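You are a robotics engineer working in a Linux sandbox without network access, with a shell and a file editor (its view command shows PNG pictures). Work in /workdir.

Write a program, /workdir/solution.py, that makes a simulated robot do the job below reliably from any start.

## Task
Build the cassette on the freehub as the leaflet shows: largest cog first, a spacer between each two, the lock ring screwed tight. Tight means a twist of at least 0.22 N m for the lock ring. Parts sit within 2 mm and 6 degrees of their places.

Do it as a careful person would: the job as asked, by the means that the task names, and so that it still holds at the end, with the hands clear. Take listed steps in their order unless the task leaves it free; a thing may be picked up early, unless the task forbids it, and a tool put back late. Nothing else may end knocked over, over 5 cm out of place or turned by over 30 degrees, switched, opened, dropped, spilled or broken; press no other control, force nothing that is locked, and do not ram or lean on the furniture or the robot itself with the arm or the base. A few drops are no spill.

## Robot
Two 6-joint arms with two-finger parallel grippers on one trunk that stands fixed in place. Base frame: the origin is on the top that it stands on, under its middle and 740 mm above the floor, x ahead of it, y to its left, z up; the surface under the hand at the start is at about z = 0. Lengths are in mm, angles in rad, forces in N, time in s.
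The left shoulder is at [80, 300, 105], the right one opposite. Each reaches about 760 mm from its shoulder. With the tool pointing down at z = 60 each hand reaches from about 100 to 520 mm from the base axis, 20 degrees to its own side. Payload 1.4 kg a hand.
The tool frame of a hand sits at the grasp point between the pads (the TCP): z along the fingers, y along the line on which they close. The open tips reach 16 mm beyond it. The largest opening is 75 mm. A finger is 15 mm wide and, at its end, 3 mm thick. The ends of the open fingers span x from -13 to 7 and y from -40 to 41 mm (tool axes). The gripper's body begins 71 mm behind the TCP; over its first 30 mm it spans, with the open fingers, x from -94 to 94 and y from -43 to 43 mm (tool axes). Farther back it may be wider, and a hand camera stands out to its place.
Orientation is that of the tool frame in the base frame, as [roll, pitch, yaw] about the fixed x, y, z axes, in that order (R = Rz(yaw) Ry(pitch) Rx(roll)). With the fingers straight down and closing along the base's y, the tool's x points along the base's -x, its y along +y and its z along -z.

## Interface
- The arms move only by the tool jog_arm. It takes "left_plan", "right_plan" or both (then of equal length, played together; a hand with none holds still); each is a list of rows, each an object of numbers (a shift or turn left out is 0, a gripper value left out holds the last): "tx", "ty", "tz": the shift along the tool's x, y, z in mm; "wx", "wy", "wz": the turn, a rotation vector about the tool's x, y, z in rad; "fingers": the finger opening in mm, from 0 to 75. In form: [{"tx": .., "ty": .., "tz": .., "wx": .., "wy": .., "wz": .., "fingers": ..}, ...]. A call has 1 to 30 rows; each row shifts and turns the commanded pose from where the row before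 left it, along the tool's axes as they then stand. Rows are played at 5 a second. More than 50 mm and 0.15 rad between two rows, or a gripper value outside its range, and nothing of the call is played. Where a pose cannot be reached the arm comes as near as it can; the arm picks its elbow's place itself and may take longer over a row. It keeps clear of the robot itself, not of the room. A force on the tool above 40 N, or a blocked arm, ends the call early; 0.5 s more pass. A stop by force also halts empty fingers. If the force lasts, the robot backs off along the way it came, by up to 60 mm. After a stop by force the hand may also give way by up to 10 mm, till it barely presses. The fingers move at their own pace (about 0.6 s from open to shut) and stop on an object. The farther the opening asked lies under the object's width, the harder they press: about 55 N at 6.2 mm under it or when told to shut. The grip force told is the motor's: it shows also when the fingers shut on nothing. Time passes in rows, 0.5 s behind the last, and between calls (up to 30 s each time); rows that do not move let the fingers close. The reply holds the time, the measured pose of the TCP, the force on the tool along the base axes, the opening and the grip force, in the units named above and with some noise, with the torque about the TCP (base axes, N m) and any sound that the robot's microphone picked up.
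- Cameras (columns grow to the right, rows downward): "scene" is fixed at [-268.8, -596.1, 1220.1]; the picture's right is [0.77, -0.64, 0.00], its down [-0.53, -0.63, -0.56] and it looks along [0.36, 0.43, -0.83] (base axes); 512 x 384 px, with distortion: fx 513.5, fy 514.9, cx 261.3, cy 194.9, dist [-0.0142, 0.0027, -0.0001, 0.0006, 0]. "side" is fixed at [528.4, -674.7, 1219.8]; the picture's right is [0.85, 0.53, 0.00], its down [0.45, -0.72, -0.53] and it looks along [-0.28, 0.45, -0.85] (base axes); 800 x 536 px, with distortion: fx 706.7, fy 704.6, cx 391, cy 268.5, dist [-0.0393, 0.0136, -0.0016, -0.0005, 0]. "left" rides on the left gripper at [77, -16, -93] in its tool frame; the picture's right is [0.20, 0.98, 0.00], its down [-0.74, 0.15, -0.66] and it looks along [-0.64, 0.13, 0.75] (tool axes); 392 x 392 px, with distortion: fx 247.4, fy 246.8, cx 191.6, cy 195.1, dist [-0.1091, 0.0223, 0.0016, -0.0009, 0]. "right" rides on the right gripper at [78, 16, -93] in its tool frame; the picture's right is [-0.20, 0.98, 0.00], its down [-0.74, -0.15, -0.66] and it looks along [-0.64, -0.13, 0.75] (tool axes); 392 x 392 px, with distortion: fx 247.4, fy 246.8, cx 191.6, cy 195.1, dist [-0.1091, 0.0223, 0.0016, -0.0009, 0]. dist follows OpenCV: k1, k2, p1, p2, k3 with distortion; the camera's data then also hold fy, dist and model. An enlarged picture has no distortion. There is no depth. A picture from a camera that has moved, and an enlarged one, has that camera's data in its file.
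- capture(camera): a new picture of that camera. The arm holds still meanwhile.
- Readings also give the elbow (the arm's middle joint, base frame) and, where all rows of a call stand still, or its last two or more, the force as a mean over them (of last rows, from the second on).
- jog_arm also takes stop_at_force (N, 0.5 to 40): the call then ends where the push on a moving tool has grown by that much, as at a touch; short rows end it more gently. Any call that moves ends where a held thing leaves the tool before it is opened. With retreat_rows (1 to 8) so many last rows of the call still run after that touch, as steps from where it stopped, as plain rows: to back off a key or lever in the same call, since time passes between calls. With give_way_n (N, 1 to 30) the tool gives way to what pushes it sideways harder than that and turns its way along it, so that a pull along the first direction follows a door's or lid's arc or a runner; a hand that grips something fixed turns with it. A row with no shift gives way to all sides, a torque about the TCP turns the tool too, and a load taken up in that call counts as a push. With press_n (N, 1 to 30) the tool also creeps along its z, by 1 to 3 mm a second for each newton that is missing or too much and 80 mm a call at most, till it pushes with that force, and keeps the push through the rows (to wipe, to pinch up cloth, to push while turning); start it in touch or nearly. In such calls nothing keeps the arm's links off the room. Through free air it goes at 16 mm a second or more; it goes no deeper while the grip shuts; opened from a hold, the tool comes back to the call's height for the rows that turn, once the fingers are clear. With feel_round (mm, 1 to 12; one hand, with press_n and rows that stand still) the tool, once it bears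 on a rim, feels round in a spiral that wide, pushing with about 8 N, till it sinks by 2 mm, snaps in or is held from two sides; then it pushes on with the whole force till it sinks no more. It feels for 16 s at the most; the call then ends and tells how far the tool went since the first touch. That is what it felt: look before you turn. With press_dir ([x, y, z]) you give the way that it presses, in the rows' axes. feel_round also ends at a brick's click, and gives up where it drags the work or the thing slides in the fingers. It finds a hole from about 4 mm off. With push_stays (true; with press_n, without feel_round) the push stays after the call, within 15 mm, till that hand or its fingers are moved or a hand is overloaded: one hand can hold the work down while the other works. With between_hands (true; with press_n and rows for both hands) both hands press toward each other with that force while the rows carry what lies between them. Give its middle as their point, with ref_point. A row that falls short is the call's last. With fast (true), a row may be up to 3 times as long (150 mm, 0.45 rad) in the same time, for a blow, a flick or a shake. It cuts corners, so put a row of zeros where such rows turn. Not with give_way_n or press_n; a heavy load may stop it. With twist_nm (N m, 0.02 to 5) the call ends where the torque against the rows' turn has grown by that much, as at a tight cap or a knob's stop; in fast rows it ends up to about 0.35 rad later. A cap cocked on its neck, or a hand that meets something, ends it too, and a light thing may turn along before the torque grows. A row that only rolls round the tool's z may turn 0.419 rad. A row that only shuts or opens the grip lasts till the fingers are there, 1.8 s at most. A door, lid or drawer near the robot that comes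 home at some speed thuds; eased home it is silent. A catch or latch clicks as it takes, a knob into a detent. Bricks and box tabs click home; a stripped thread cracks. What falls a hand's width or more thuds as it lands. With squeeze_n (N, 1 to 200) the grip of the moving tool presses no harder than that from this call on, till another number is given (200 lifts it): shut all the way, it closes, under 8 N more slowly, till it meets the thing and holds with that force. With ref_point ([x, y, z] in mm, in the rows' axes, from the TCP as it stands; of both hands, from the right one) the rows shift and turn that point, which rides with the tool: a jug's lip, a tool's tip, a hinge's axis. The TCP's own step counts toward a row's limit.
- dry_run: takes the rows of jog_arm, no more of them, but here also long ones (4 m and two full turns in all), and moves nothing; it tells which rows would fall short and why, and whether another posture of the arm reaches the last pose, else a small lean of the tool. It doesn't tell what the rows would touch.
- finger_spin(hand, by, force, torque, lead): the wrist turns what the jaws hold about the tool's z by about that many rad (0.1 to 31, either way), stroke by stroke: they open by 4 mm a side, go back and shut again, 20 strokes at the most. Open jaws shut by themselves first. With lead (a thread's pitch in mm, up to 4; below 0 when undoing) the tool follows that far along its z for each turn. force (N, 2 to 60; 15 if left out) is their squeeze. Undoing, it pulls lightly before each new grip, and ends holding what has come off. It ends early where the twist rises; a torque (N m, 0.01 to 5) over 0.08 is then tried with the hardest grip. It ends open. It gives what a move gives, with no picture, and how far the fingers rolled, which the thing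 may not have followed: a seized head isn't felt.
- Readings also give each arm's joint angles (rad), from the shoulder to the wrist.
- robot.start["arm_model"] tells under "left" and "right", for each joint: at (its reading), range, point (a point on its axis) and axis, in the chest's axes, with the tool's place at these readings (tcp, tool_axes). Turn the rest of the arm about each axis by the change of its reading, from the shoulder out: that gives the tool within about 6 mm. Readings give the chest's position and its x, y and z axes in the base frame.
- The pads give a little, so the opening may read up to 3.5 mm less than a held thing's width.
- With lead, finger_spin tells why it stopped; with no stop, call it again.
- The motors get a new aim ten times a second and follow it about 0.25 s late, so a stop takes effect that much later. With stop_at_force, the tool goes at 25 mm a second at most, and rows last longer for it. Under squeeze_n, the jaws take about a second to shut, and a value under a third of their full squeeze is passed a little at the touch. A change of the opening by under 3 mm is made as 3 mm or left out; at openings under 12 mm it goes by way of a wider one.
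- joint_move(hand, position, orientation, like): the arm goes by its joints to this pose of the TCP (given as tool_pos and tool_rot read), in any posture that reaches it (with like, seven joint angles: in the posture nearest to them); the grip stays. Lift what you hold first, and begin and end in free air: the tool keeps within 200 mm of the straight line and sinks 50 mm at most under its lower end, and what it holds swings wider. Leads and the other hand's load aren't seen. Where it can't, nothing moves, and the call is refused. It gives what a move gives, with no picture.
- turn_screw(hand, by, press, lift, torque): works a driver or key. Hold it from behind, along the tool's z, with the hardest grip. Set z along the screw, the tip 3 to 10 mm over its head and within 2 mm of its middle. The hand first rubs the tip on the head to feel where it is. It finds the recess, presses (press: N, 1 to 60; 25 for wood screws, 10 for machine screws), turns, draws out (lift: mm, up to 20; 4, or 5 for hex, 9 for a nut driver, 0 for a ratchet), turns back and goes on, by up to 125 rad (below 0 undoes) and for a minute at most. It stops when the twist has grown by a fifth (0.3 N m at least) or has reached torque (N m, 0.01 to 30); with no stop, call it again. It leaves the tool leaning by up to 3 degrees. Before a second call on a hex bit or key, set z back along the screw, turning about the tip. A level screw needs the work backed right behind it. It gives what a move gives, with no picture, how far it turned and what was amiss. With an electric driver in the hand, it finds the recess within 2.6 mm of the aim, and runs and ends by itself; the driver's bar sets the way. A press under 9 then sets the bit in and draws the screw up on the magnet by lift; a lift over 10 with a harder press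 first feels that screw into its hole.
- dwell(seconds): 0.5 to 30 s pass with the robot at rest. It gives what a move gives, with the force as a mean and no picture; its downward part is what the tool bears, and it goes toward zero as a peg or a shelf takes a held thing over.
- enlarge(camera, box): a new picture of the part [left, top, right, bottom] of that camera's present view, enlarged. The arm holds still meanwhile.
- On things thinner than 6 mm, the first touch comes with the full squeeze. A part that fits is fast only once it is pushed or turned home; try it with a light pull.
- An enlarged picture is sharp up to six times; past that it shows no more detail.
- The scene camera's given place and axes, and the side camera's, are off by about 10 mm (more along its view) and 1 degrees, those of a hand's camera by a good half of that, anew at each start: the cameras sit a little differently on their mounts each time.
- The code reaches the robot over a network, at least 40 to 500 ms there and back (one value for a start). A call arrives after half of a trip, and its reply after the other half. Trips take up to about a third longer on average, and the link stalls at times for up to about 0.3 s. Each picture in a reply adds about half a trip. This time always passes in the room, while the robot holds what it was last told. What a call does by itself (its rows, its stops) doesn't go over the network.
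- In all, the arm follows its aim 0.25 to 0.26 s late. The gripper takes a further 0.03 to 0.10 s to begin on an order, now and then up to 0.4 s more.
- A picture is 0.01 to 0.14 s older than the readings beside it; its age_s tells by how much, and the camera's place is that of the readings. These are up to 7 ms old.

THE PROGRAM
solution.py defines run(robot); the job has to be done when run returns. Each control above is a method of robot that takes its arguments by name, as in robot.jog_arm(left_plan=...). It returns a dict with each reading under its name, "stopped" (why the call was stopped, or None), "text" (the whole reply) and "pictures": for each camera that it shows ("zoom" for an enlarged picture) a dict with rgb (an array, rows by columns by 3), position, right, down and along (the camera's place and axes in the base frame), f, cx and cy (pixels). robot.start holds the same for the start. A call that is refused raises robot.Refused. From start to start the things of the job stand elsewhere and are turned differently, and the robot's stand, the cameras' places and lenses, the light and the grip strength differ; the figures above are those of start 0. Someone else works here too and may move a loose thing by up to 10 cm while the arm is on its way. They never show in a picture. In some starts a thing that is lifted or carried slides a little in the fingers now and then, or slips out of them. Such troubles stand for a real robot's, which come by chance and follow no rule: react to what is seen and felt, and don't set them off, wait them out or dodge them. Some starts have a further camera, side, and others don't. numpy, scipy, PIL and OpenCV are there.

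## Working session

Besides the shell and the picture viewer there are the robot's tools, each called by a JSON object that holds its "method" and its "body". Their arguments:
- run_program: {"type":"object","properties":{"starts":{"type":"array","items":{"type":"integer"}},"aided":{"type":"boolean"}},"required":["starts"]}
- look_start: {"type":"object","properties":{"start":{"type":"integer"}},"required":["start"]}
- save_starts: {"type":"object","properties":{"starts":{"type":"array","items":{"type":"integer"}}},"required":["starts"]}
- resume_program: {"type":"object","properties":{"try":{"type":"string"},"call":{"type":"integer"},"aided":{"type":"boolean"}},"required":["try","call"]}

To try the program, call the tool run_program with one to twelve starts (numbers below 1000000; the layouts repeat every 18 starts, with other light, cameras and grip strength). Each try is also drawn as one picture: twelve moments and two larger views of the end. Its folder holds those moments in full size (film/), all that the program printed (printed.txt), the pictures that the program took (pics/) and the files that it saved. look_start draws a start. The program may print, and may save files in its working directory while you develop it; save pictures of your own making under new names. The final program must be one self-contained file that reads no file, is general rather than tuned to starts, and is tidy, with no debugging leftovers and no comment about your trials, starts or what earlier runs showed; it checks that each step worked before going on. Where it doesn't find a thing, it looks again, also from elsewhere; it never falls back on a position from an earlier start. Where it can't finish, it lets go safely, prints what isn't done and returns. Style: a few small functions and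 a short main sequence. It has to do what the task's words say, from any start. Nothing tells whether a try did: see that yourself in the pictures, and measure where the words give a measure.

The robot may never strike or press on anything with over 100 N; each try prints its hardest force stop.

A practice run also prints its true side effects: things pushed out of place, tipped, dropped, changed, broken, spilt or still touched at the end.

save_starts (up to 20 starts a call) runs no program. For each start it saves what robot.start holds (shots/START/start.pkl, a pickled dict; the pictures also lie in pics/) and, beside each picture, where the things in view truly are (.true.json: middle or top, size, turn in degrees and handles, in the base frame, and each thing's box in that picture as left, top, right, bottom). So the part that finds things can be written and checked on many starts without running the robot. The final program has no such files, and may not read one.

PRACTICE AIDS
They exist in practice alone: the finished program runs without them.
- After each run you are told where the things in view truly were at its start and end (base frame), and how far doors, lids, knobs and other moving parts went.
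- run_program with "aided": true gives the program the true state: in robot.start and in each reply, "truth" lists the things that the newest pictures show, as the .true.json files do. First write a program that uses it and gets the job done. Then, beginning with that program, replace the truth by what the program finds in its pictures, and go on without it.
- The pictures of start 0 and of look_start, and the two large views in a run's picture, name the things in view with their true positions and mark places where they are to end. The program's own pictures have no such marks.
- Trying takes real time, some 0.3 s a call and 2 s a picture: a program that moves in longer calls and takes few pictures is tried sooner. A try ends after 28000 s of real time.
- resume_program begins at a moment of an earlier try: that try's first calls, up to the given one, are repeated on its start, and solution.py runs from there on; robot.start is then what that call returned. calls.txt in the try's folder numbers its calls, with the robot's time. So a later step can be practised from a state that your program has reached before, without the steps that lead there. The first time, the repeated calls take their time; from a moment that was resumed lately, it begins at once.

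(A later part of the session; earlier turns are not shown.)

```bash
cd /workdir; cat src/d_arm.py src/e_cal.py
```

```text
# ---------------------------------------------------------------- the arms

WORK_AHEAD, LEAFLET, GENTLE = 280.0, 120.0, 21
JOINTS = [0, 1, 3, 4, 5, 6]
PARKED = np.array([0, -0.15, 1.5, 1.2, 1.57, 0])
FINGERTIP = np.array([5.5, 0, 16])
FINGER_BALLS = np.array([(-2, 3, -4, 9), (-5, 8, -28, 13), (-28, 8, -30, 13),
                         (-8, 12, -60, 16), (-45, 12, -62, 16), (-80, 12, -66, 14)], float)
HAND_BALLS = np.array([(-20, 22, -86, 22), (-20, -22, -86, 22), (-68, 22, -86, 24), (-68, -22, -86, 24),
                       (-44, 0, -125, 36), (-44, 0, -166, 42), (15, 0, -112, 16), (50, 8, -108, 14),
                       (83, 16, -101, 20)], float)
# What may be off in an arm: its foot's pose, joint zeros, joint give under gravity, the camera's mount.
ERROR_SPREAD = np.r_[40, 40, 8, [0.02] * 3, 1e-4, 0.02, 0.03, 0.07, 0.04, 0.05, 1e-4, [0.03] * 4, 1e-4,
                     [7] * 3, [0.01] * 3]


class Arm:
    """One arm: where it truly is, how it reaches a pose, and what its camera sees."""

    def __init__(self, cell, side):
        self.cell, self.side = cell, side
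        start, model = cell.reading, cell.reading['arm_model'][side]
        chest = pose(start['chest position'], np.transpose(start['chest axes']))
        self.zero, self.limits = np.array(model['at'])[JOINTS], np.array(model['range'])[JOINTS].T
        self.points = apply(chest, np.array(model['point'])[JOINTS])
        self.axes = unit(np.array(model['axis'])[JOINTS] @ chest[:3, :3].T)
        self.spins = np.zeros((6, 4, 4))
        self.spins[:, :3, :3] = np.cross(np.eye(3), self.axes[:, None])
        self.spins[:, :3, 3] = np.cross(self.points, self.axes)
        self.tool = chest @ frame(model['tcp'], model['tool_axes'][2], model['tool_axes'][1])
        self.mount = inv(self.read_pose()) @ View(start['pictures'][side]).pose
        self.sent, self.aim = self.read_pose(), self.read_joints()
        self.guess = np.r_[-WORK_AHEAD, np.zeros(23)]
        self.errors = self.guess.copy()
        self.sightings, self.tips = [], []
        self.part, self.held, self.width, self.opening = None, None, 0, self.read('gripper_width')

    def read(self, name):
        return self.cell.reading[f'{self.side}_{name}']

    def read_pose(self):
        return pose(self.read('tool_pos'), Rotation.from_euler('xyz', self.read('tool_rot')).as_matrix())

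    def read_joints(self):
        return np.array(self.read('joint angles'))[JOINTS]

    def chain(self, q, foot=np.eye(4)):
        """The tool's pose and each joint's point and axis."""
        angle = (q - self.zero)[..., None, None]
        moves = np.eye(4) + np.sin(angle) * self.spins + (1 - np.cos(angle)) * (self.spins @ self.spins)
        links = [foot @ moves[..., 0, :, :]]
        for i in range(1, 6):
            links.append(links[-1] @ moves[..., i, :, :])
        links = np.stack(links, -3)
        points = (links[..., :3, :3] @ self.points[..., None])[..., 0] + at(links)
        return links[..., 5, :, :] @ self.tool, points, (links[..., :3, :3] @ self.axes[..., None])[..., 0]

    def true_chain(self, q, errors=None):
        errors = self.errors if errors is None else errors
        tool, points, axes = self.chain(q)
        weight = np.cross(apply(tool, [-40, 0, -110])[..., None, :] - points, -Z / 1000)
        foot = pose(self.points[0]) @ twist(errors[..., :6]) @ pose(-self.points[0])
        return self.chain(q + errors[..., 6:12] + errors[..., 12:18] * (weight * axes).sum(-1), foot)

    def true_pose(self, q, read_pose, errors=None):
        return self.true_chain(q, errors)[0] @ inv(self.chain(q)[0]) @ read_pose

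    def pose(self):
        return self.true_pose(self.read_joints(), self.read_pose())

    def camera(self, errors=None):
        """The camera's pose in the tool's frame."""
        return twist((self.errors if errors is None else errors)[..., 18:]) @ self.mount

    def reach(self, goals, q=None, rounds=22):
        """Joint angles for true tool poses, and by how much each falls short."""
        q = np.broadcast_to(self.zero if q is None else q, goals.shape[:-2] + (6,))
        for _ in range(rounds):
            tool, points, axes = self.true_chain(q)
            miss = np.concatenate([at(goals) - at(tool), 200 * untwist(goals @ inv(tool))[..., 3:]], -1)
            slope = np.concatenate([np.cross(axes, at(tool)[..., None, :] - points), 200 * axes], -1)
            change = np.linalg.solve(slope @ np.swapaxes(slope, -1, -2) + 20 * np.eye(6), slope @ miss[..., None])
            q = np.clip(q + change[..., 0] / np.maximum(1, 2 * abs(change).max(-2)), *self.limits)
        return q, norm(miss, axis=-1)

    def leeway(self, q):
        """The angle left to the nearest joint stop, or to the wrist's straight posture."""
        return (np.minimum(q - self.limits[0], self.limits[1] - q) - [0, 0, 0, 0, 0.15, 0]).min(-1)

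    def balls(self, q, opening=None):
        """Centres and radii of balls that cover the arm and its load; the first two are the fingertips."""
        opening = self.read('gripper_width') if opening is None else opening
        fingers = (FINGER_BALLS + [0, opening / 2, 0, 0])[:, None] * [[1, 1, 1, 1], [1, -1, 1, 1]]
        hand = HAND_BALLS * [1, 1 if self.side == 'right' else -1, 1, 1]
        load = [np.c_[apply(self.held, self.part.balls), [8] * len(self.part.balls)]] if self.part else []
        carried = np.vstack([fingers.reshape(-1, 4), hand] + load)
        tool, points, _ = self.true_chain(q)
        mix = np.vstack([np.linspace(*np.eye(6)[[2, 3]], 5), np.eye(6)[4], np.eye(6)[1:3].mean(0)])
        return np.concatenate([apply(tool, carried[:, :3]), mix @ points], -2), np.r_[carried[:, 3], [38] * len(mix)]

    def clearance(self, q, opening=None, skip=0, alone=False):
        """The gap to the nearest obstacle; skip leaves out so many balls from the fingertips on."""
        centres, radii = self.balls(q, opening)
        gaps = self.cell.distance(centres)
        upper_arm = np.linspace(*np.moveaxis(self.true_chain(q)[1][..., None, 1:3, :], -2, 0), 4)
        gaps[..., :-7] = np.minimum(gaps, norm(centres - upper_arm, axis=-1).min(0) - 47)[..., :-7]
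        if not alone:
            other = self.cell.other(self)
            theirs, sizes = other.balls(other.read_joints())
            gaps = np.minimum(gaps, (norm(centres[..., None, :] - theirs, axis=-1) - sizes).min(-1))
        return (gaps - radii)[..., skip:].min(-1)

    def rate(self, goals, **how):
        """Joint angles for each pose, and a cost that grows near joint stops and obstacles."""
        q, short = self.reach(goals)
        cost = 1e3 * (short > 1) + np.exp((0.12 - self.leeway(q)) / 0.05)
        return q, cost + np.exp(np.minimum((18 - self.clearance(q, **how)) / 6, 20))

    # -- moving

    def play(self, path, fingers=None, rest=0, **options):
        """Sends the arm through these joint aims, one row each."""
        rows = []
        for q in path:
            goal = self.chain(q)[0]
            parts = int(max(abs(untwist(inv(self.sent) @ goal)).reshape(2, 3) @ [1, 1, 1] / [48, 0.145])) + 1
            for between in np.linspace(self.aim, q, parts + 1)[1:] if parts > 1 else [q]:
                tool = self.chain(between)[0]
                rows.append(dict(zip(('tx', 'ty', 'tz', 'wx', 'wy', 'wz'), untwist(inv(self.sent) @ tool).tolist())))
                self.sent = tool
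            self.aim = q
        rows += [{'tx': 0.0} for _ in range(rest)]
        if fingers is not None:
            rows[0]['fingers'] = self.opening = float(fingers)
        for first in range(0, len(rows), 30):
            stop = self.cell.call('jog_arm', **{f'{self.side}_plan': rows[first:first + 30]}, **options)
            if stop:
                self.anchor()
                if not {'stop_at_force', 'twist_nm'} & set(options) or self.part and not self.holding():
                    raise Trouble(f'the {self.side} arm: {stop}')
                return False
        return True

    def anchor(self):
        """Sets the aim to where the arm is: rows are only relative, and a stop leaves their origin unknown."""
        self.sent, self.aim = self.read_pose(), self.read_joints()
        self.cell.call('joint_move', hand=self.side, position=self.read('tool_pos'),
                       orientation=self.read('tool_rot'), like=self.read('joint angles'))

    def grip(self, opening, squeeze=200):
        if opening and self.part:
            self.cell.clue, self.part = at(self.load()), None
        self.play([], opening, rest=2, squeeze_n=squeeze)
        return self.read('gripper_width')

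    def loosen(self):
        """Eases the push and the grip, opening so little that the fingers cannot wedge in a gap."""
        self.anchor()
        if self.opening == 0 or self.read('gripper_width') < self.opening - 4:
            self.grip(np.clip(self.read('gripper_width') + (-4 if self.opening else 7), 1, 75), GENTLE)

    def holding(self):
        return self.part is not None and self.read('gripper_width') > max(0.4, self.width - 6)

    def load(self):
        """The pose of the part in the fingers."""
        return self.pose() @ self.held

    def vias(self, here, q):
        """Postures to pass through: round the joints' halfway, round the tool's halfway and round the parked one."""
        spread = self.cell.chance.normal(size=(100, 6)) * np.linspace(0, 1, 100)[:, None]
        start, middle, end = self.true_chain(np.linspace(here, q, 3))[0]
        straight = self.reach(pose((at(start) + at(end)) / 2 + 60 * spread[:, :3], middle[:3, :3]), (here + q) / 2, 8)[0]
        vias = np.vstack([straight, (here + q) / 2 + 0.4 * spread, PARKED + 0.4 * spread[::2]])
        return np.clip(vias, self.limits[0] + 0.05, self.limits[1] - 0.05)

    def travel(self, q, fingers=None):
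        """Goes to a posture by a way that is free, and short for what the hand holds."""
        here, opening = self.read_joints(), max(self.read('gripper_width'), fingers or 0)
        vias = self.vias(here, q)
        ways = np.concatenate([np.linspace(here, vias, 10, axis=1), np.linspace(vias, q, 10, axis=1)[:, 1:]], 1)
        gaps, ramp = self.clearance(ways, opening), 3 * np.arange(19)
        wanted = np.minimum(35, np.minimum(gaps[0, 0] + ramp, gaps[0, -1] + ramp[::-1]))
        cost = norm(vias - here, axis=1) + norm(q - vias, axis=1) + 0.1 * (wanted - gaps).max(1)
        if self.part:
            cost += norm(np.diff(at(self.true_chain(ways)[0] @ self.held), axis=1), axis=2).sum(1) / 100
        blocked = gaps.min(1) < min(5, gaps[0, 0] - 3, gaps[0, -1] - 3)
        if blocked.all():
            raise Trouble(f'no free way for the {self.side} arm')
        via = vias[np.argmin(cost + 20 * np.maximum(0.05 - self.leeway(vias), 0) + 1e3 * blocked)]
        legs = [np.linspace(a, b, int(abs(b - a).max() / 0.08) + 2)[1:] for a, b in ((here, via), (via, q))]
        self.play(np.vstack(legs), fingers, rest=1)
        if norm(untwist(inv(self.sent) @ self.read_pose()) * np.repeat([1, 150], 3)) > 30:
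            self.anchor()
            raise Trouble(f'the {self.side} arm did not get there')

    def park(self):
        if abs(self.read_joints() - PARKED).max() > 0.1:
            self.travel(PARKED)

    def choose(self, q, cost, fingers=None):
        """Goes to the posture of least cost, if that one is safe; gives its index."""
        if cost.min() > 150:
            raise Trouble(f'no room for the {self.side} arm')
        self.travel(q[cost.argmin()], fingers)
        return cost.argmin()

    def follow(self, poses, **options):
        """Takes the tool through true poses from the first on, keeping the present lead of the aim over the joints."""
        q, _ = self.reach(poses, self.read_joints(), 14)
        return self.play(np.clip(self.aim + q[1:] - q[0], self.limits[0] + 0.01, self.limits[1] - 0.01), **options)

    def glide(self, goal, stride=10, **options):
        """Moves the tool straight to a true pose."""
        here = self.pose()
        change = untwist(inv(here) @ goal)
        count = int(max(norm(change[:3]) / stride, norm(change[3:]) / 0.06)) + 1
        return self.follow(here @ twist(np.linspace(np.zeros(6), change, count + 1)), **options)

    def lead(self):
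        """How far the aim lies ahead of the tool; against an obstacle, the push grows with it."""
        return at(self.sent) - self.read('tool_pos')

    def settle(self, goal, within=1.0, point=(0, 0, 0), tries=12, push=28):
        """Works off sag and friction till a point of the tool is where the goal has it, or the tool is held back."""
        lead = self.lead()
        for slack in within * np.linspace(1, 2, tries):
            here = self.pose()
            there = (norm(apply(goal, point) - apply(here, point)) < slack
                     and norm(untwist(inv(here) @ goal)[3:]) < DEG * max(slack, 1))
            if there or norm(self.lead() - lead) > push:
                note('bears', lead=self.lead() - lead, F=np.array(self.read('contact_force')), push=push) if not there else 0
                return
            self.glide(goal)

    def touch_down(self, goal):
        """Lowers the fingertips to the goal, or with a light push onto what lies in their way."""
        self.settle(pose(8 * Z) @ goal, 1.5, FINGERTIP)
        self.settle(goal, 1, FINGERTIP, 8, push=11)

    # -- looking

    def look(self, target=None, width=None):
        """A picture from the hand's camera, enlarged to span that width at the target."""
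        eye = self.pose() @ self.camera()
        view = self.cell.picture(self.side, eye, target, width)
        view.pose = eye @ inv(self.read_pose() @ self.mount) @ view.pose
        return view

    def viewpoints(self, target, bearings, elevations, distances, **how):
        """Postures that show the target above the fingers: joint angles, cost and the ways to the camera."""
        bearing, elevation, distance, roll, off = grid(bearings, elevations, distances, around(12), [-0.25, -0.42])
        way = polar(np.cos(elevation), bearing, np.sin(elevation))
        eyes = frame(target + way * distance[:, None], -way, polar(1, bearing + 1)) @ turn(Z, roll) @ turn(X, off)
        return *self.rate(eyes @ inv(self.camera()), **how), way

    def calibrate(self):
        """Fits the arm's errors to where it has seen the hub and its own fingertips."""
        q, read_poses, hubs = (np.array(column) for column in zip(*self.sightings))

        def misses(scaled):
            errors = (self.guess + scaled * ERROR_SPREAD)[..., None, :]
            seen = inv(HUB_MIDDLE) @ self.true_pose(q, read_poses, errors) @ self.camera(errors) @ hubs
            parts = [(untwist(seen) / np.repeat([0.5, 0.2 * DEG], 3)).reshape(scaled.shape[:-1] + (-1,))]
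            for tip, ray in self.tips:
                parts.append(np.cross(apply(inv(self.camera(errors[..., 0, :])), tip), ray) / 0.5)
            parts = np.concatenate(parts, -1)
            return np.concatenate([parts / (1 + (parts / 2) ** 2) ** 0.25, scaled], -1)

        def slopes(scaled):
            return (misses(scaled + 1e-4 * np.eye(24)) - misses(scaled)).T / 1e-4

        found = least_squares(misses, (self.errors - self.guess) / ERROR_SPREAD, slopes, max_nfev=40)
        self.errors = self.guess + found.x * ERROR_SPREAD
        note('misfit', worst=abs(found.fun[:6 * len(q)]).max()) if len(q) > 6 else 0


class Cell:
    """The robot and what is known of its surroundings."""

    def __init__(self, robot):
        self.robot, self.reading = robot, robot.start
        self.lenses = {name: View(picture) for name, picture in robot.start['pictures'].items()}
        self.left, self.right = Arm(self, 'left'), Arm(self, 'right')
        self.arms = self.left, self.right
        self.ground, self.rack, self.leaflet, self.stack, self.ribs = 125, 60, LEAFLET, SEAT, 0j
        self.clue, self.tried, self.attempt, self.chance = None, [], 0, np.random.default_rng(0)

    def other(self, arm):
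        return self.left if arm is self.right else self.right

    def holder(self):
        return next((arm for arm in self.arms if arm.holding()), None)

    def whim(self, cost):
        """A cost with some chance in it, so that a second try goes another way."""
        return cost + self.chance.uniform(0, 0.6 if self.attempt else 0.1, len(cost))

    def call(self, control, **arguments):
        """Makes a move and keeps its readings; gives the reason if it was cut short or refused."""
        try:
            self.reading = getattr(self.robot, control)(**arguments)
        except self.robot.Refused as refusal:
            note('refused', why=str(refusal)[:150])
            return f'refused ({refusal})'
        return self.reading['stopped']

    def picture(self, camera, eye=None, target=None, width=None):
        if target is None:
            return View(self.robot.capture(camera=camera)['pictures'][camera])
        lens = self.lenses[camera]
        lens.pose = eye
        half = np.clip(width / 2 * lens.f[0] / norm(target - at(eye)), lens.size[0] / 12, lens.size.min() / 2 - 1)
        middle = np.clip(lens.pixels(target), half, lens.size - half)
        box = np.r_[middle - half, middle + half].round().astype(int).tolist()
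        return View(self.robot.enlarge(camera=camera, box=box)['pictures']['zoom'])

    def origin(self):
        """Where the robot stands."""
        return np.mean([at(arm.true_chain(arm.zero)[0]) - at(arm.tool) for arm in self.arms], 0)

    def distance(self, points):
        """How far points are from the bench's things, the hub, the robot's mast and the leaflet behind the hub."""
        x, y, z = np.moveaxis(points, -1, 0)
        radial = norm(points[..., :2], axis=-1)
        gaps = [z - self.ground, norm(points[..., :2] - self.origin()[:2], axis=-1) - 45,
                0.95 * (self.leaflet + 0.34 * z - x) + np.maximum(z - 265, 0) + np.maximum(abs(y) - 290, 0),
                norm(np.maximum(vec(np.hypot(x - 50, z - self.rack - 6) - self.rack, abs(y - 270) - 135), 0), axis=-1)]
        for radius, top in [(17, 136), (30, SEAT)] + [(59, 95), (42, self.stack)] * int(self.stack > SEAT):
            gaps.append(np.hypot(np.maximum(radial - radius, 0), np.maximum(z - top, 0)))
        return np.min(gaps, 0)


# ---------------------------------------------------------------- finding the hub, learning the arms

def find_fingertips(arm):
    """Tells the fingertips from the background by moving them; keeps the camera's rays to them."""
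    shots = []
    for opening in (75, 50, 25):
        width = arm.grip(opening)
        view = arm.look(apply(arm.pose(), FINGERTIP), 125)
        view.pose = inv(arm.pose()) @ view.pose
        shots.append((width, view, view.tones / np.median(view.tones[:60], (0, 1)) * 0.6))
    for width, view, tones in shots:
        moved = np.min([norm(tones - other, axis=2) for _, _, other in shots if other is not tones], 0) > 0.045
        moved = cv2.morphologyEx(moved.astype(np.uint8), cv2.MORPH_OPEN, np.ones((3, 3), np.uint8))
        _, labels, stats, _ = cv2.connectedComponentsWithStats(moved)
        pixels = np.argwhere((moved > 0) & (stats[labels, 4] > 100))[:, ::-1]
        for side in (1, -1):
            tip = FINGERTIP + side * (width / 2 + 1) * Y
            outward = unit(view.pixels(tip + Z) - view.pixels(tip))
            near = pixels[(abs(pixels - view.pixels(tip)) < (min(70, 1.5 * width), 70)).all(1)]
            if len(near):
                end = near[near @ outward > (near @ outward).max() - 3].mean(0)
                end += outward * ((near - end) @ outward).max()
                arm.tips.append((tip, view.rays(end)[0] @ arm.camera()[:3, :3]))


def move_origin(cell, place):
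    for arm in cell.arms:
        arm.errors[:2] -= place[:2]
        arm.guess[:2] -= place[:2]


def find_hub(cell):
    """Looks over the bench between the arms, and puts the frame's origin under the hub."""
    for elevation, arm in zip(np.array([50, 50, 35, 35, 65, 65]) * DEG, cell.arms * 3):
        q, cost, _ = arm.viewpoints(at(HUB_MIDDLE), around(18), [elevation], [340, 400])
        arm.travel(q[np.argmin(cost - np.minimum(arm.clearance(q), 70) / 20)])
        view = arm.look()
        score, middle = spot_hub(view, vec(*grid([-100, 0, 100], [-200, -100, 0, 100, 200]), 70), 50)
        note('find', view, T=middle, score=score)
        arm.park()
        if score > 2.7:
            return move_origin(cell, view.on_level(view.pixels(at(middle)), 70)[0])
    raise Trouble('the hub is not to be seen')


def sight_hub(arm):
    """Measures the hub from where the arm stands, and learns the arm's errors from it."""
    middle = HUB_MIDDLE
    if len(arm.sightings) < 2:
        middle = spot_hub(arm.look(at(middle), 330), at(middle), 90)[1]
    view = arm.look(at(middle), 190)
    middle, share = best_fit(view, hub_edges, [middle, spot_hub(view, at(middle), 24)[1]], [30] * 3 + [0.2] * 3,
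                             [2.5] * 3 + [0.03] * 3, (10, 6, 4, 2, 2))
    note('hub', view, T=middle, share=share)
    if share < 0.66:
        return False
    arm.sightings.append((arm.read_joints(), arm.read_pose(), inv(arm.pose() @ arm.camera()) @ middle))
    arm.cell.ribs += rib_wave(view, middle)
    arm.calibrate()
    return True


def learn_arm(cell, arm, count=7):
    """Looks at the hub from postures as unlike as can be."""
    seen = []
    for _ in range(count + 6):
        q, cost, way = arm.viewpoints(at(HUB_MIDDLE), around(12) + cell.chance.uniform(-0.1, 0.1),
                                      np.array([20, 40, 60, 80]) * DEG, [190, 260])
        traits = np.c_[q * [1, 1, 1, 1, 1, 0.6], way]
        novelty = norm(traits[:, None] - seen, axis=2).min(1) if seen else -abs(way[:, 2] - 0.7)
        room = np.minimum(arm.clearance(q) - (20 if len(arm.sightings) > 1 else 60), 0)
        choice = np.argmax(novelty + room / 20 - cost)
        seen.append(traits[choice])
        arm.travel(q[choice])
        if sight_hub(arm) and len(arm.sightings) >= count:
            return arm.park()
    raise Trouble(f'the {arm.side} camera does not make out the hub')


def learn_fingers(cell, arm):
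    find_fingertips(arm)
    arm.play(np.linspace(arm.aim, PARKED, 9)[1:])
```

```bash
cd /workdir; cat src/f_parts.py src/g_seat.py
```

```text
# ---------------------------------------------------------------- the parts

BORE = 16.7
TILTS = turn(vec(*grid([-0.2, 0, 0.2], [-0.2, 0, 0.2]), 0))


class Cog:
    """A cog's shape, with z along its axis and a tooth and a notch of its bore on x."""

    WINDOWS = {28: (36.2, 6.2), 24: (32.3, 6.2), 21: (29.3, 4.5), 18: (26.4, 2.8)}

    def __init__(self, teeth):
        self.name, self.teeth, self.inner, self.height = f'{teeth}T cog', teeth, BORE, 2.0
        self.radius = 6.35 / np.sin(np.pi / teeth) + 1.9
        self.balls = np.vstack([polar(self.radius - 6, around(10)), polar(0.3 * self.radius, around(4))])
        tooth, phase = grid(np.arange(teeth), [-0.46, -0.36, -0.27, -0.19, -0.12, 0, 0.12, 0.19, 0.27, 0.36, 0.46])
        phase = phase[:, None] + [0, 0.002]
        depth = np.interp(abs(phase), [0, 0.08, 0.15, 0.22, 0.3, 0.4, 0.5], [0.1, 0.5, 1.6, 3.6, 5.4, 6.1, 6.4])
        self.rim = polar(self.radius - depth, (tooth[:, None] + phase) * 2 * np.pi / teeth)
        angle = around(72) + SPLINE / 16
        bore = polar(np.where(np.cos(9 * angle) > 0, 17.35, 16.1)[:, None], angle[:, None] - [0, 0.01])
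        out, size = self.WINDOWS.get(teeth, (0, 0))
        self.holes = np.vstack([bore] + [circle(size, 0, 12, polar(out, a))[:, ::-1] for a in around(6) if size])

    def edges(self, eye):
        pairs, near = np.vstack([self.rim, self.holes]), np.sign(eye[2]) * Z
        wall_seen = ((eye - pairs[:, 0]) * np.cross(pairs[:, 1] - pairs[:, 0], Z)).sum(1) > 0
        return np.vstack([pairs + near, pairs[wall_seen] - near])

    def spot(self, view, places, tilted=False, expected=False):
        """The cog's pose among those given, whatever its turn, or None; less of it need show where it is expected."""
        middle = places[len(places) // 2]
        near, scale = np.sign(view.eye(middle)[2]) * Z, view.scale(middle)
        plain = np.vstack([self.rim[np.isin(np.arange(len(self.rim)) % 11, (0, 3, 7))], circle(BORE, 0, 24)]) + near
        slack = [5, 5, 5, 0.15, 0.15, 0.2] if tilted else [5, 5, 5, 0.05, 0.05, 0.2]
        poses = (places[:, None] @ turn(Z, around(8) / self.teeth)).reshape(-1, 4, 4)
        scores, results = match(view, plain, poses, max(0.6 * scale, 1)), []
        if tilted:
            poses = (poses[np.argsort(-scores)[:2000], None] @ TILTS).reshape(-1, 4, 4)
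            scores = match(view, plain, poses, max(0.6 * scale, 1))
        for _ in range(3):
            T = poses[scores.argmax()]
            scores = np.where(norm(at(poses) - at(T), axis=1) < 4, -1, scores)
            turned = fit(view, lambda _: plain, T, slack, (2 * scale + 2, scale + 2, 3))[0] @ turn(Z, around(self.teeth))
            T = turned[match(view, self.holes + near, turned, 1.2).argmax()]
            results.append(fit(view, self.edges, T, slack, (5, 3, 2, 2)))
        T, share = max(results, key=lambda entry: entry[1])
        note('cog', view, teeth=self.teeth, _P=apply(T, self.edges(view.eye(T))[::2, 0]), _mid=middle, T=T, share=share)
        return T if share > (0.34 if expected else 0.42) else None


class Ring:
    """A kind of ring: its radii, its height and the height of its straight wall."""

    def __init__(self, name, radius, inner, height, wall):
        self.name, self.radius, self.inner, self.height, self.wall = name, radius, inner, height, wall
        self.balls = polar(radius - 5, around(8))

    def edges(self, eye):
        outer, inner, up = circle(self.radius, 0, 60), circle(self.inner, 0, 48), np.sign(eye[2]) * self.wall / 2 * Z
        near, far = (((eye - rim[:, 0]) * rim[:, 0]).sum(1) * sign > 0 for rim, sign in ((outer, 1), (inner, -1)))
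        through = norm((inner[:, 0] + (eye - inner[:, 0]) * self.wall / abs(eye[2]))[:, :2], axis=1) < self.inner
        parts = [outer[~near] + up, outer[near] - up, inner[~far] + up, inner[through] - up]
        return np.vstack(parts + [outer[near] + up, inner[far] + up] * (self is LOCK_RING))

    def colour(self, view, places):
        """How well the ring's colour shows on its wall, and not round it, at each of many poses."""
        bright, _, red = hues(view)
        image = step(red - 0.7, 0.08) if self is SPACER else step(-0.3 - bright, 0.2) * step(0.6 - red, 0.08)
        eye, angles = view.eye(places[len(places) // 2]), around(24)
        rise = self.height / 2 * np.sign(eye[2]) * np.tanh(-4 * polar(1, angles) @ unit(eye))

        def mean(points):
            pixels = view.pixels(apply(places, points))
            return (sample(image, pixels) * view.holds(pixels)).mean(1)

        return mean(polar((self.radius + self.inner) / 2, angles, rise / 2)) - mean(polar(self.radius + 2.5, angles, rise))

    def spot(self, view, places, tilted=True, expected=False):
        """The ring's pose among those given, or None."""
        middle = places[len(places) // 2]
        blur, pairs = max(0.8 * view.scale(middle), 1), self.edges(view.eye(middle))[::2]
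        for tilts in (np.eye(4), TILTS)[:1 + tilted]:
            places = (places[:, None] @ tilts).reshape(-1, 4, 4)
            places = places[np.argsort(-self.colour(view, places) - 2 * match(view, pairs, places, blur))[:300]]
        T, share = best_fit(view, self.edges, places[:40:4], [8, 8, 8, 0.2, 0.2, 1e-3],
                            [0.7, 0.7, 1, 0.05, 0.05, 0], (2 * blur + 3, blur + 2, 3, 2, 2))
        note('ring', view, _P=apply(T, self.edges(view.eye(T))[:, 0]), _mid=middle, _ring=self.name, T=T, score=self.colour(view, T[None])[0], share=share)
        return level(T) if share > (0.46 if expected else 0.48) and self.colour(view, T[None])[0] > 0.2 else None


SPACER = Ring('spacer', 21.5, 17.7, 3.5, 2.9)
LOCK_RING = Ring('lock ring', 22.2, 16.1, 10, 10)


def level(T):
    """The frame of a round part with its z upward and its x as near the bench's x as can be."""
    return frame(at(T), T[:3, 2] * np.sign(T[2, 2]), Y)


def see(arm, part, guess, span, tilted=False, turns=np.eye(4)):
    """Looks at a part that should be within span of the guess, perhaps turned; then farther round it."""
    for span in (span, span + 25):
        view = arm.look(at(guess), 2 * (part.radius + span) + 12)
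        places = (view.near(guess, span, 1.5)[:, None] @ turns).reshape(-1, 4, 4)
        found = part.spot(view, places, tilted or isinstance(part, Ring), expected=True)
        if found is not None:
            return found
    raise Trouble(f'the {arm.side} camera does not see the {part.name}')


def out_of_sight(arm, tools, part, place):
    """For each pose of the tool, the share of a part that the hub and its stack hide from the camera."""
    solids = [(15, 0, TIP), (58 if arm.cell.stack > SEAT else 28, SEAT - 4, SEAT + 1)]
    return np.array([hidden(apply(place, part.balls), eye, solids).mean() for eye in at(tools @ arm.camera())])


def lattice(middle, span, stride, heights):
    strides = np.arange(-span, span + 1, stride)
    return pose(vec(*grid(middle[0] + strides, middle[1] + strides, heights)))


def scan(arm, part, places):
    """Looks down on these poses; gives the part's pose if it lies at about one of them."""
    low, high = at(places).min(0), at(places).max(0)
    target, width = (low + high) / 2, (high - low).max()
    q, cost, way = arm.viewpoints(target, around(12), np.array([60, 70]) * DEG, [240, 280], opening=75, alone=True)
    if cost.min() > 20:
        return None
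    arm.cell.other(arm).park()
    arm.travel(q[arm.cell.whim(cost + way[:, 0]).argmin()], fingers=75)
    view = arm.look(target, max(width + 10, 2 * part.radius + 50))
    found = part.spot(view, places[view.holds(view.pixels(at(places)), 15) & (at(places)[:, 0] < 200)
                                   & ~hidden(at(places), at(view.pose), [(30, 0, SEAT)])], True)
    if found is None or not low[2] - 12 < at(found)[2] < high[2] + 25:
        return None
    view = arm.look(at(found), 2 * part.radius + 30)
    sharper = part.spot(view, view.near(found, 3, 1.5), True)
    return found if sharper is None else sharper


def scan_bench(arm, part, spot):
    return scan(arm, part, lattice(spot, 120, 2, [2, 15]))


def scan_hub(arm, part):
    """Looks for a part that has come down on the hub: hanging on it, lying on the stack or seated."""
    stack, tilts = arm.cell.stack, np.linspace(-0.45, 0.45, 7)
    hanging = lattice(Z, 9, 3, np.arange(stack + 2, TIP + 5, 3))[:, None] @ turn(vec(*grid(tilts, tilts), 0))
    found = scan(arm, part, np.vstack([hanging.reshape(-1, 4, 4), lattice(Z, 50, 2, [stack + 2])]))
    return pose(stack * Z) if found is None and seated(arm, part) else found


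def search(cell, part, usual):
    """Looks for a part: where it was last seen or held, where it usually is, then ever farther over the bench."""
    def arm_for(spot):
        return cell.left if spot[1] > cell.origin()[1] else cell.right

    start = vec(50, 270 if isinstance(part, Cog) else -270, 0) if cell.clue is None else cell.clue
    if norm(start[:2]) < 90:
        yield scan_hub(cell.right, part)
    if cell.clue is not None:
        yield scan_bench(arm_for(start), part, start)
    yield from usual
    spots = vec(*grid([-150, -30, 90], np.arange(-480, 481, 120)), 0)
    for spot in spots[np.argsort(norm(spots - start, axis=1))]:
        yield scan_bench(arm_for(spot), part, spot)
    yield scan_hub(cell.right, part)


def find(cell, part, usual):
    """The pose of a part. One that lies far back shows that the leaflet stands farther back still."""
    cell.leaflet = LEAFLET
    for place in search(cell, part, usual):
        if place is not None:
            cell.clue, cell.leaflet = at(place), max(LEAFLET, at(place)[0] + part.radius + 5)
            return place
    raise Lost(f'the {part.name} is nowhere to be seen')


def round_hub(part, place):
    """Whether a part has come down over the hub's tip."""
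    return norm(at(place)[:2]) < 6 and at(place)[2] + part.inner * norm(place[:2, 2]) - part.height / 2 < TIP - 2


# ---------------------------------------------------------------- working from above

def from_above(way, pitch, depth):
    """The tool's pose across a level part, leaning that way with its fingertips at that depth."""
    return turn(Z, way) @ pose([1, 0, -depth]) @ turn(Y, pitch) @ turn(X, np.pi) @ pose(-FINGERTIP)


def stance(arm):
    """The way round the hub, and the least lean, with which the arm works over it and can turn both ways."""
    way, pitches = bearing(arm.true_chain(arm.zero)[1][0]), np.arange(18, 42, 3) * DEG
    grips = pose(150 * Z) @ from_above(way + np.array([[-0.5], [0], [0.5]]), pitches, 4)
    q, short = arm.reach(grips)
    return way, pitches[np.argmin((1e3 * (short > 1) + np.exp((0.12 - arm.leeway(q)) / 0.05)).sum(0) + 5 * pitches)]


def stand_over(cell, part, place, opening, holds):
    """Takes the hand that gets at a lying part best to over it, shunning grips that have been tried.

    holds(arm) gives poses of the tool on the part with a cost for each; gives the arm and the pose chosen.
    """
    def rate(arm):
        (poses, cost), how = holds(arm), dict(opening=opening, skip=6, alone=True)
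        grips, above = place @ poses, pose(30 * Z) @ place @ poses
        q, approach = arm.rate(above, **how)
        fingers = apply(grips, FINGERTIP + np.outer([1, -1], Y) * opening / 2)
        cost = cost + approach + arm.rate(grips, **how)[1] + 12 * out_of_sight(arm, above, part, place)
        cost += np.exp((30 - norm(fingers[..., :2], axis=2).min(1)) / 5)
        for tried in cell.tried:
            cost += 10 * np.exp(-untwist(inv(tried) @ grips) ** 2 @ np.repeat([1e-3, 3], 3))
        return arm, poses, q, cost

    arm, poses, q, cost = min(map(rate, cell.arms), key=lambda entry: entry[3].min())
    cell.other(arm).park()
    hold = poses[arm.choose(q, cost, opening)]
    note('choice', side=arm.side, cost=cost.min(), way=bearing((place @ hold)[:3, 0]) / DEG, lean=np.arccos(-hold[2, 2]) / DEG)
    cell.tried.append(place @ hold)
    return arm, hold


def sink(arm, goal):
    """Lowers the held part toward a pose of the tool, and checks that it has gone over the hub's tip."""
    for _ in range(3):
        arm.glide(goal, 3, rest=1)
        note('sink', name=arm.part.name, place=at(arm.load()), F=np.array(arm.read('contact_force')))
        if at(arm.load())[2] - arm.part.height / 2 < TIP - 2:
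            return
    raise Trouble(f'the {arm.part.name} does not go over the hub')


def seated(arm, part):
    """Whether the camera shows the part lying on the stack."""
    view, height = arm.look(112 * Z, 2 * part.radius + 36), arm.cell.stack + part.height / 2
    seat = spot_tip(view)[0] @ pose(height * Z)

    def edges(eye):
        pairs = part.edges(eye)
        return pairs[~hidden(pairs[:, 0], eye, [(min(17, part.inner + 1), -3, TIP - height)])]

    turns = turn(Z, np.angle(arm.cell.ribs) / 9 + sum(grid(around(9), np.array([-3, 0, 3]) * DEG)))
    guesses = (view.near(seat, 0, 1)[:, None] @ turns).reshape(-1, 4, 4)
    T, share = best_fit(view, edges, guesses, [0.7, 0.7, 0.5, 0.01, 0.01, 0.05], np.zeros(6), (5, 3, 2, 2), 0)
    rise, shift = view.pixels([at(seat) + Z, at(T)]) - view.pixels(at(seat))
    note('seated', view, _P=apply(T, edges(view.eye(T))[::2, 0]), _seat=seat, name=part.name, dz=shift @ rise / (rise @ rise), share=share)
    return share > 0.5 and abs(shift @ rise / (rise @ rise)) < 1.5


def hover(arm, opening):
    """Takes the open fingers to just over the hub; gives the hub's frame as this arm finds it."""
    hold = from_above(*stance(arm), 0)
    arm.cell.other(arm).park()
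    arm.travel(arm.rate(pose(158 * Z) @ hold)[0], opening)
    hub = inv(true_on_tip(arm))
    arm.settle(hub @ pose(139 * Z) @ hold, 1, FINGERTIP)
    return hub


def tamp(arm):
    """Pushes down a cog that hangs on the ribs, with a finger on each side of the hub and twisting to and fro."""
    (way, pitch), t = stance(arm), np.linspace(0, 2 * np.pi, 32)
    heights = np.r_[139, 134, 130, np.interp(t, [0, 4], [125, max(arm.cell.stack - 2, 109)]), 130, 140, 150]
    arm.follow(hover(arm, 39) @ pose(vec(0, 0, heights)) @ from_above(way + np.pad(0.5 * np.sin(2 * t), 3), pitch, 0), rest=1)
    note('tamped')
```

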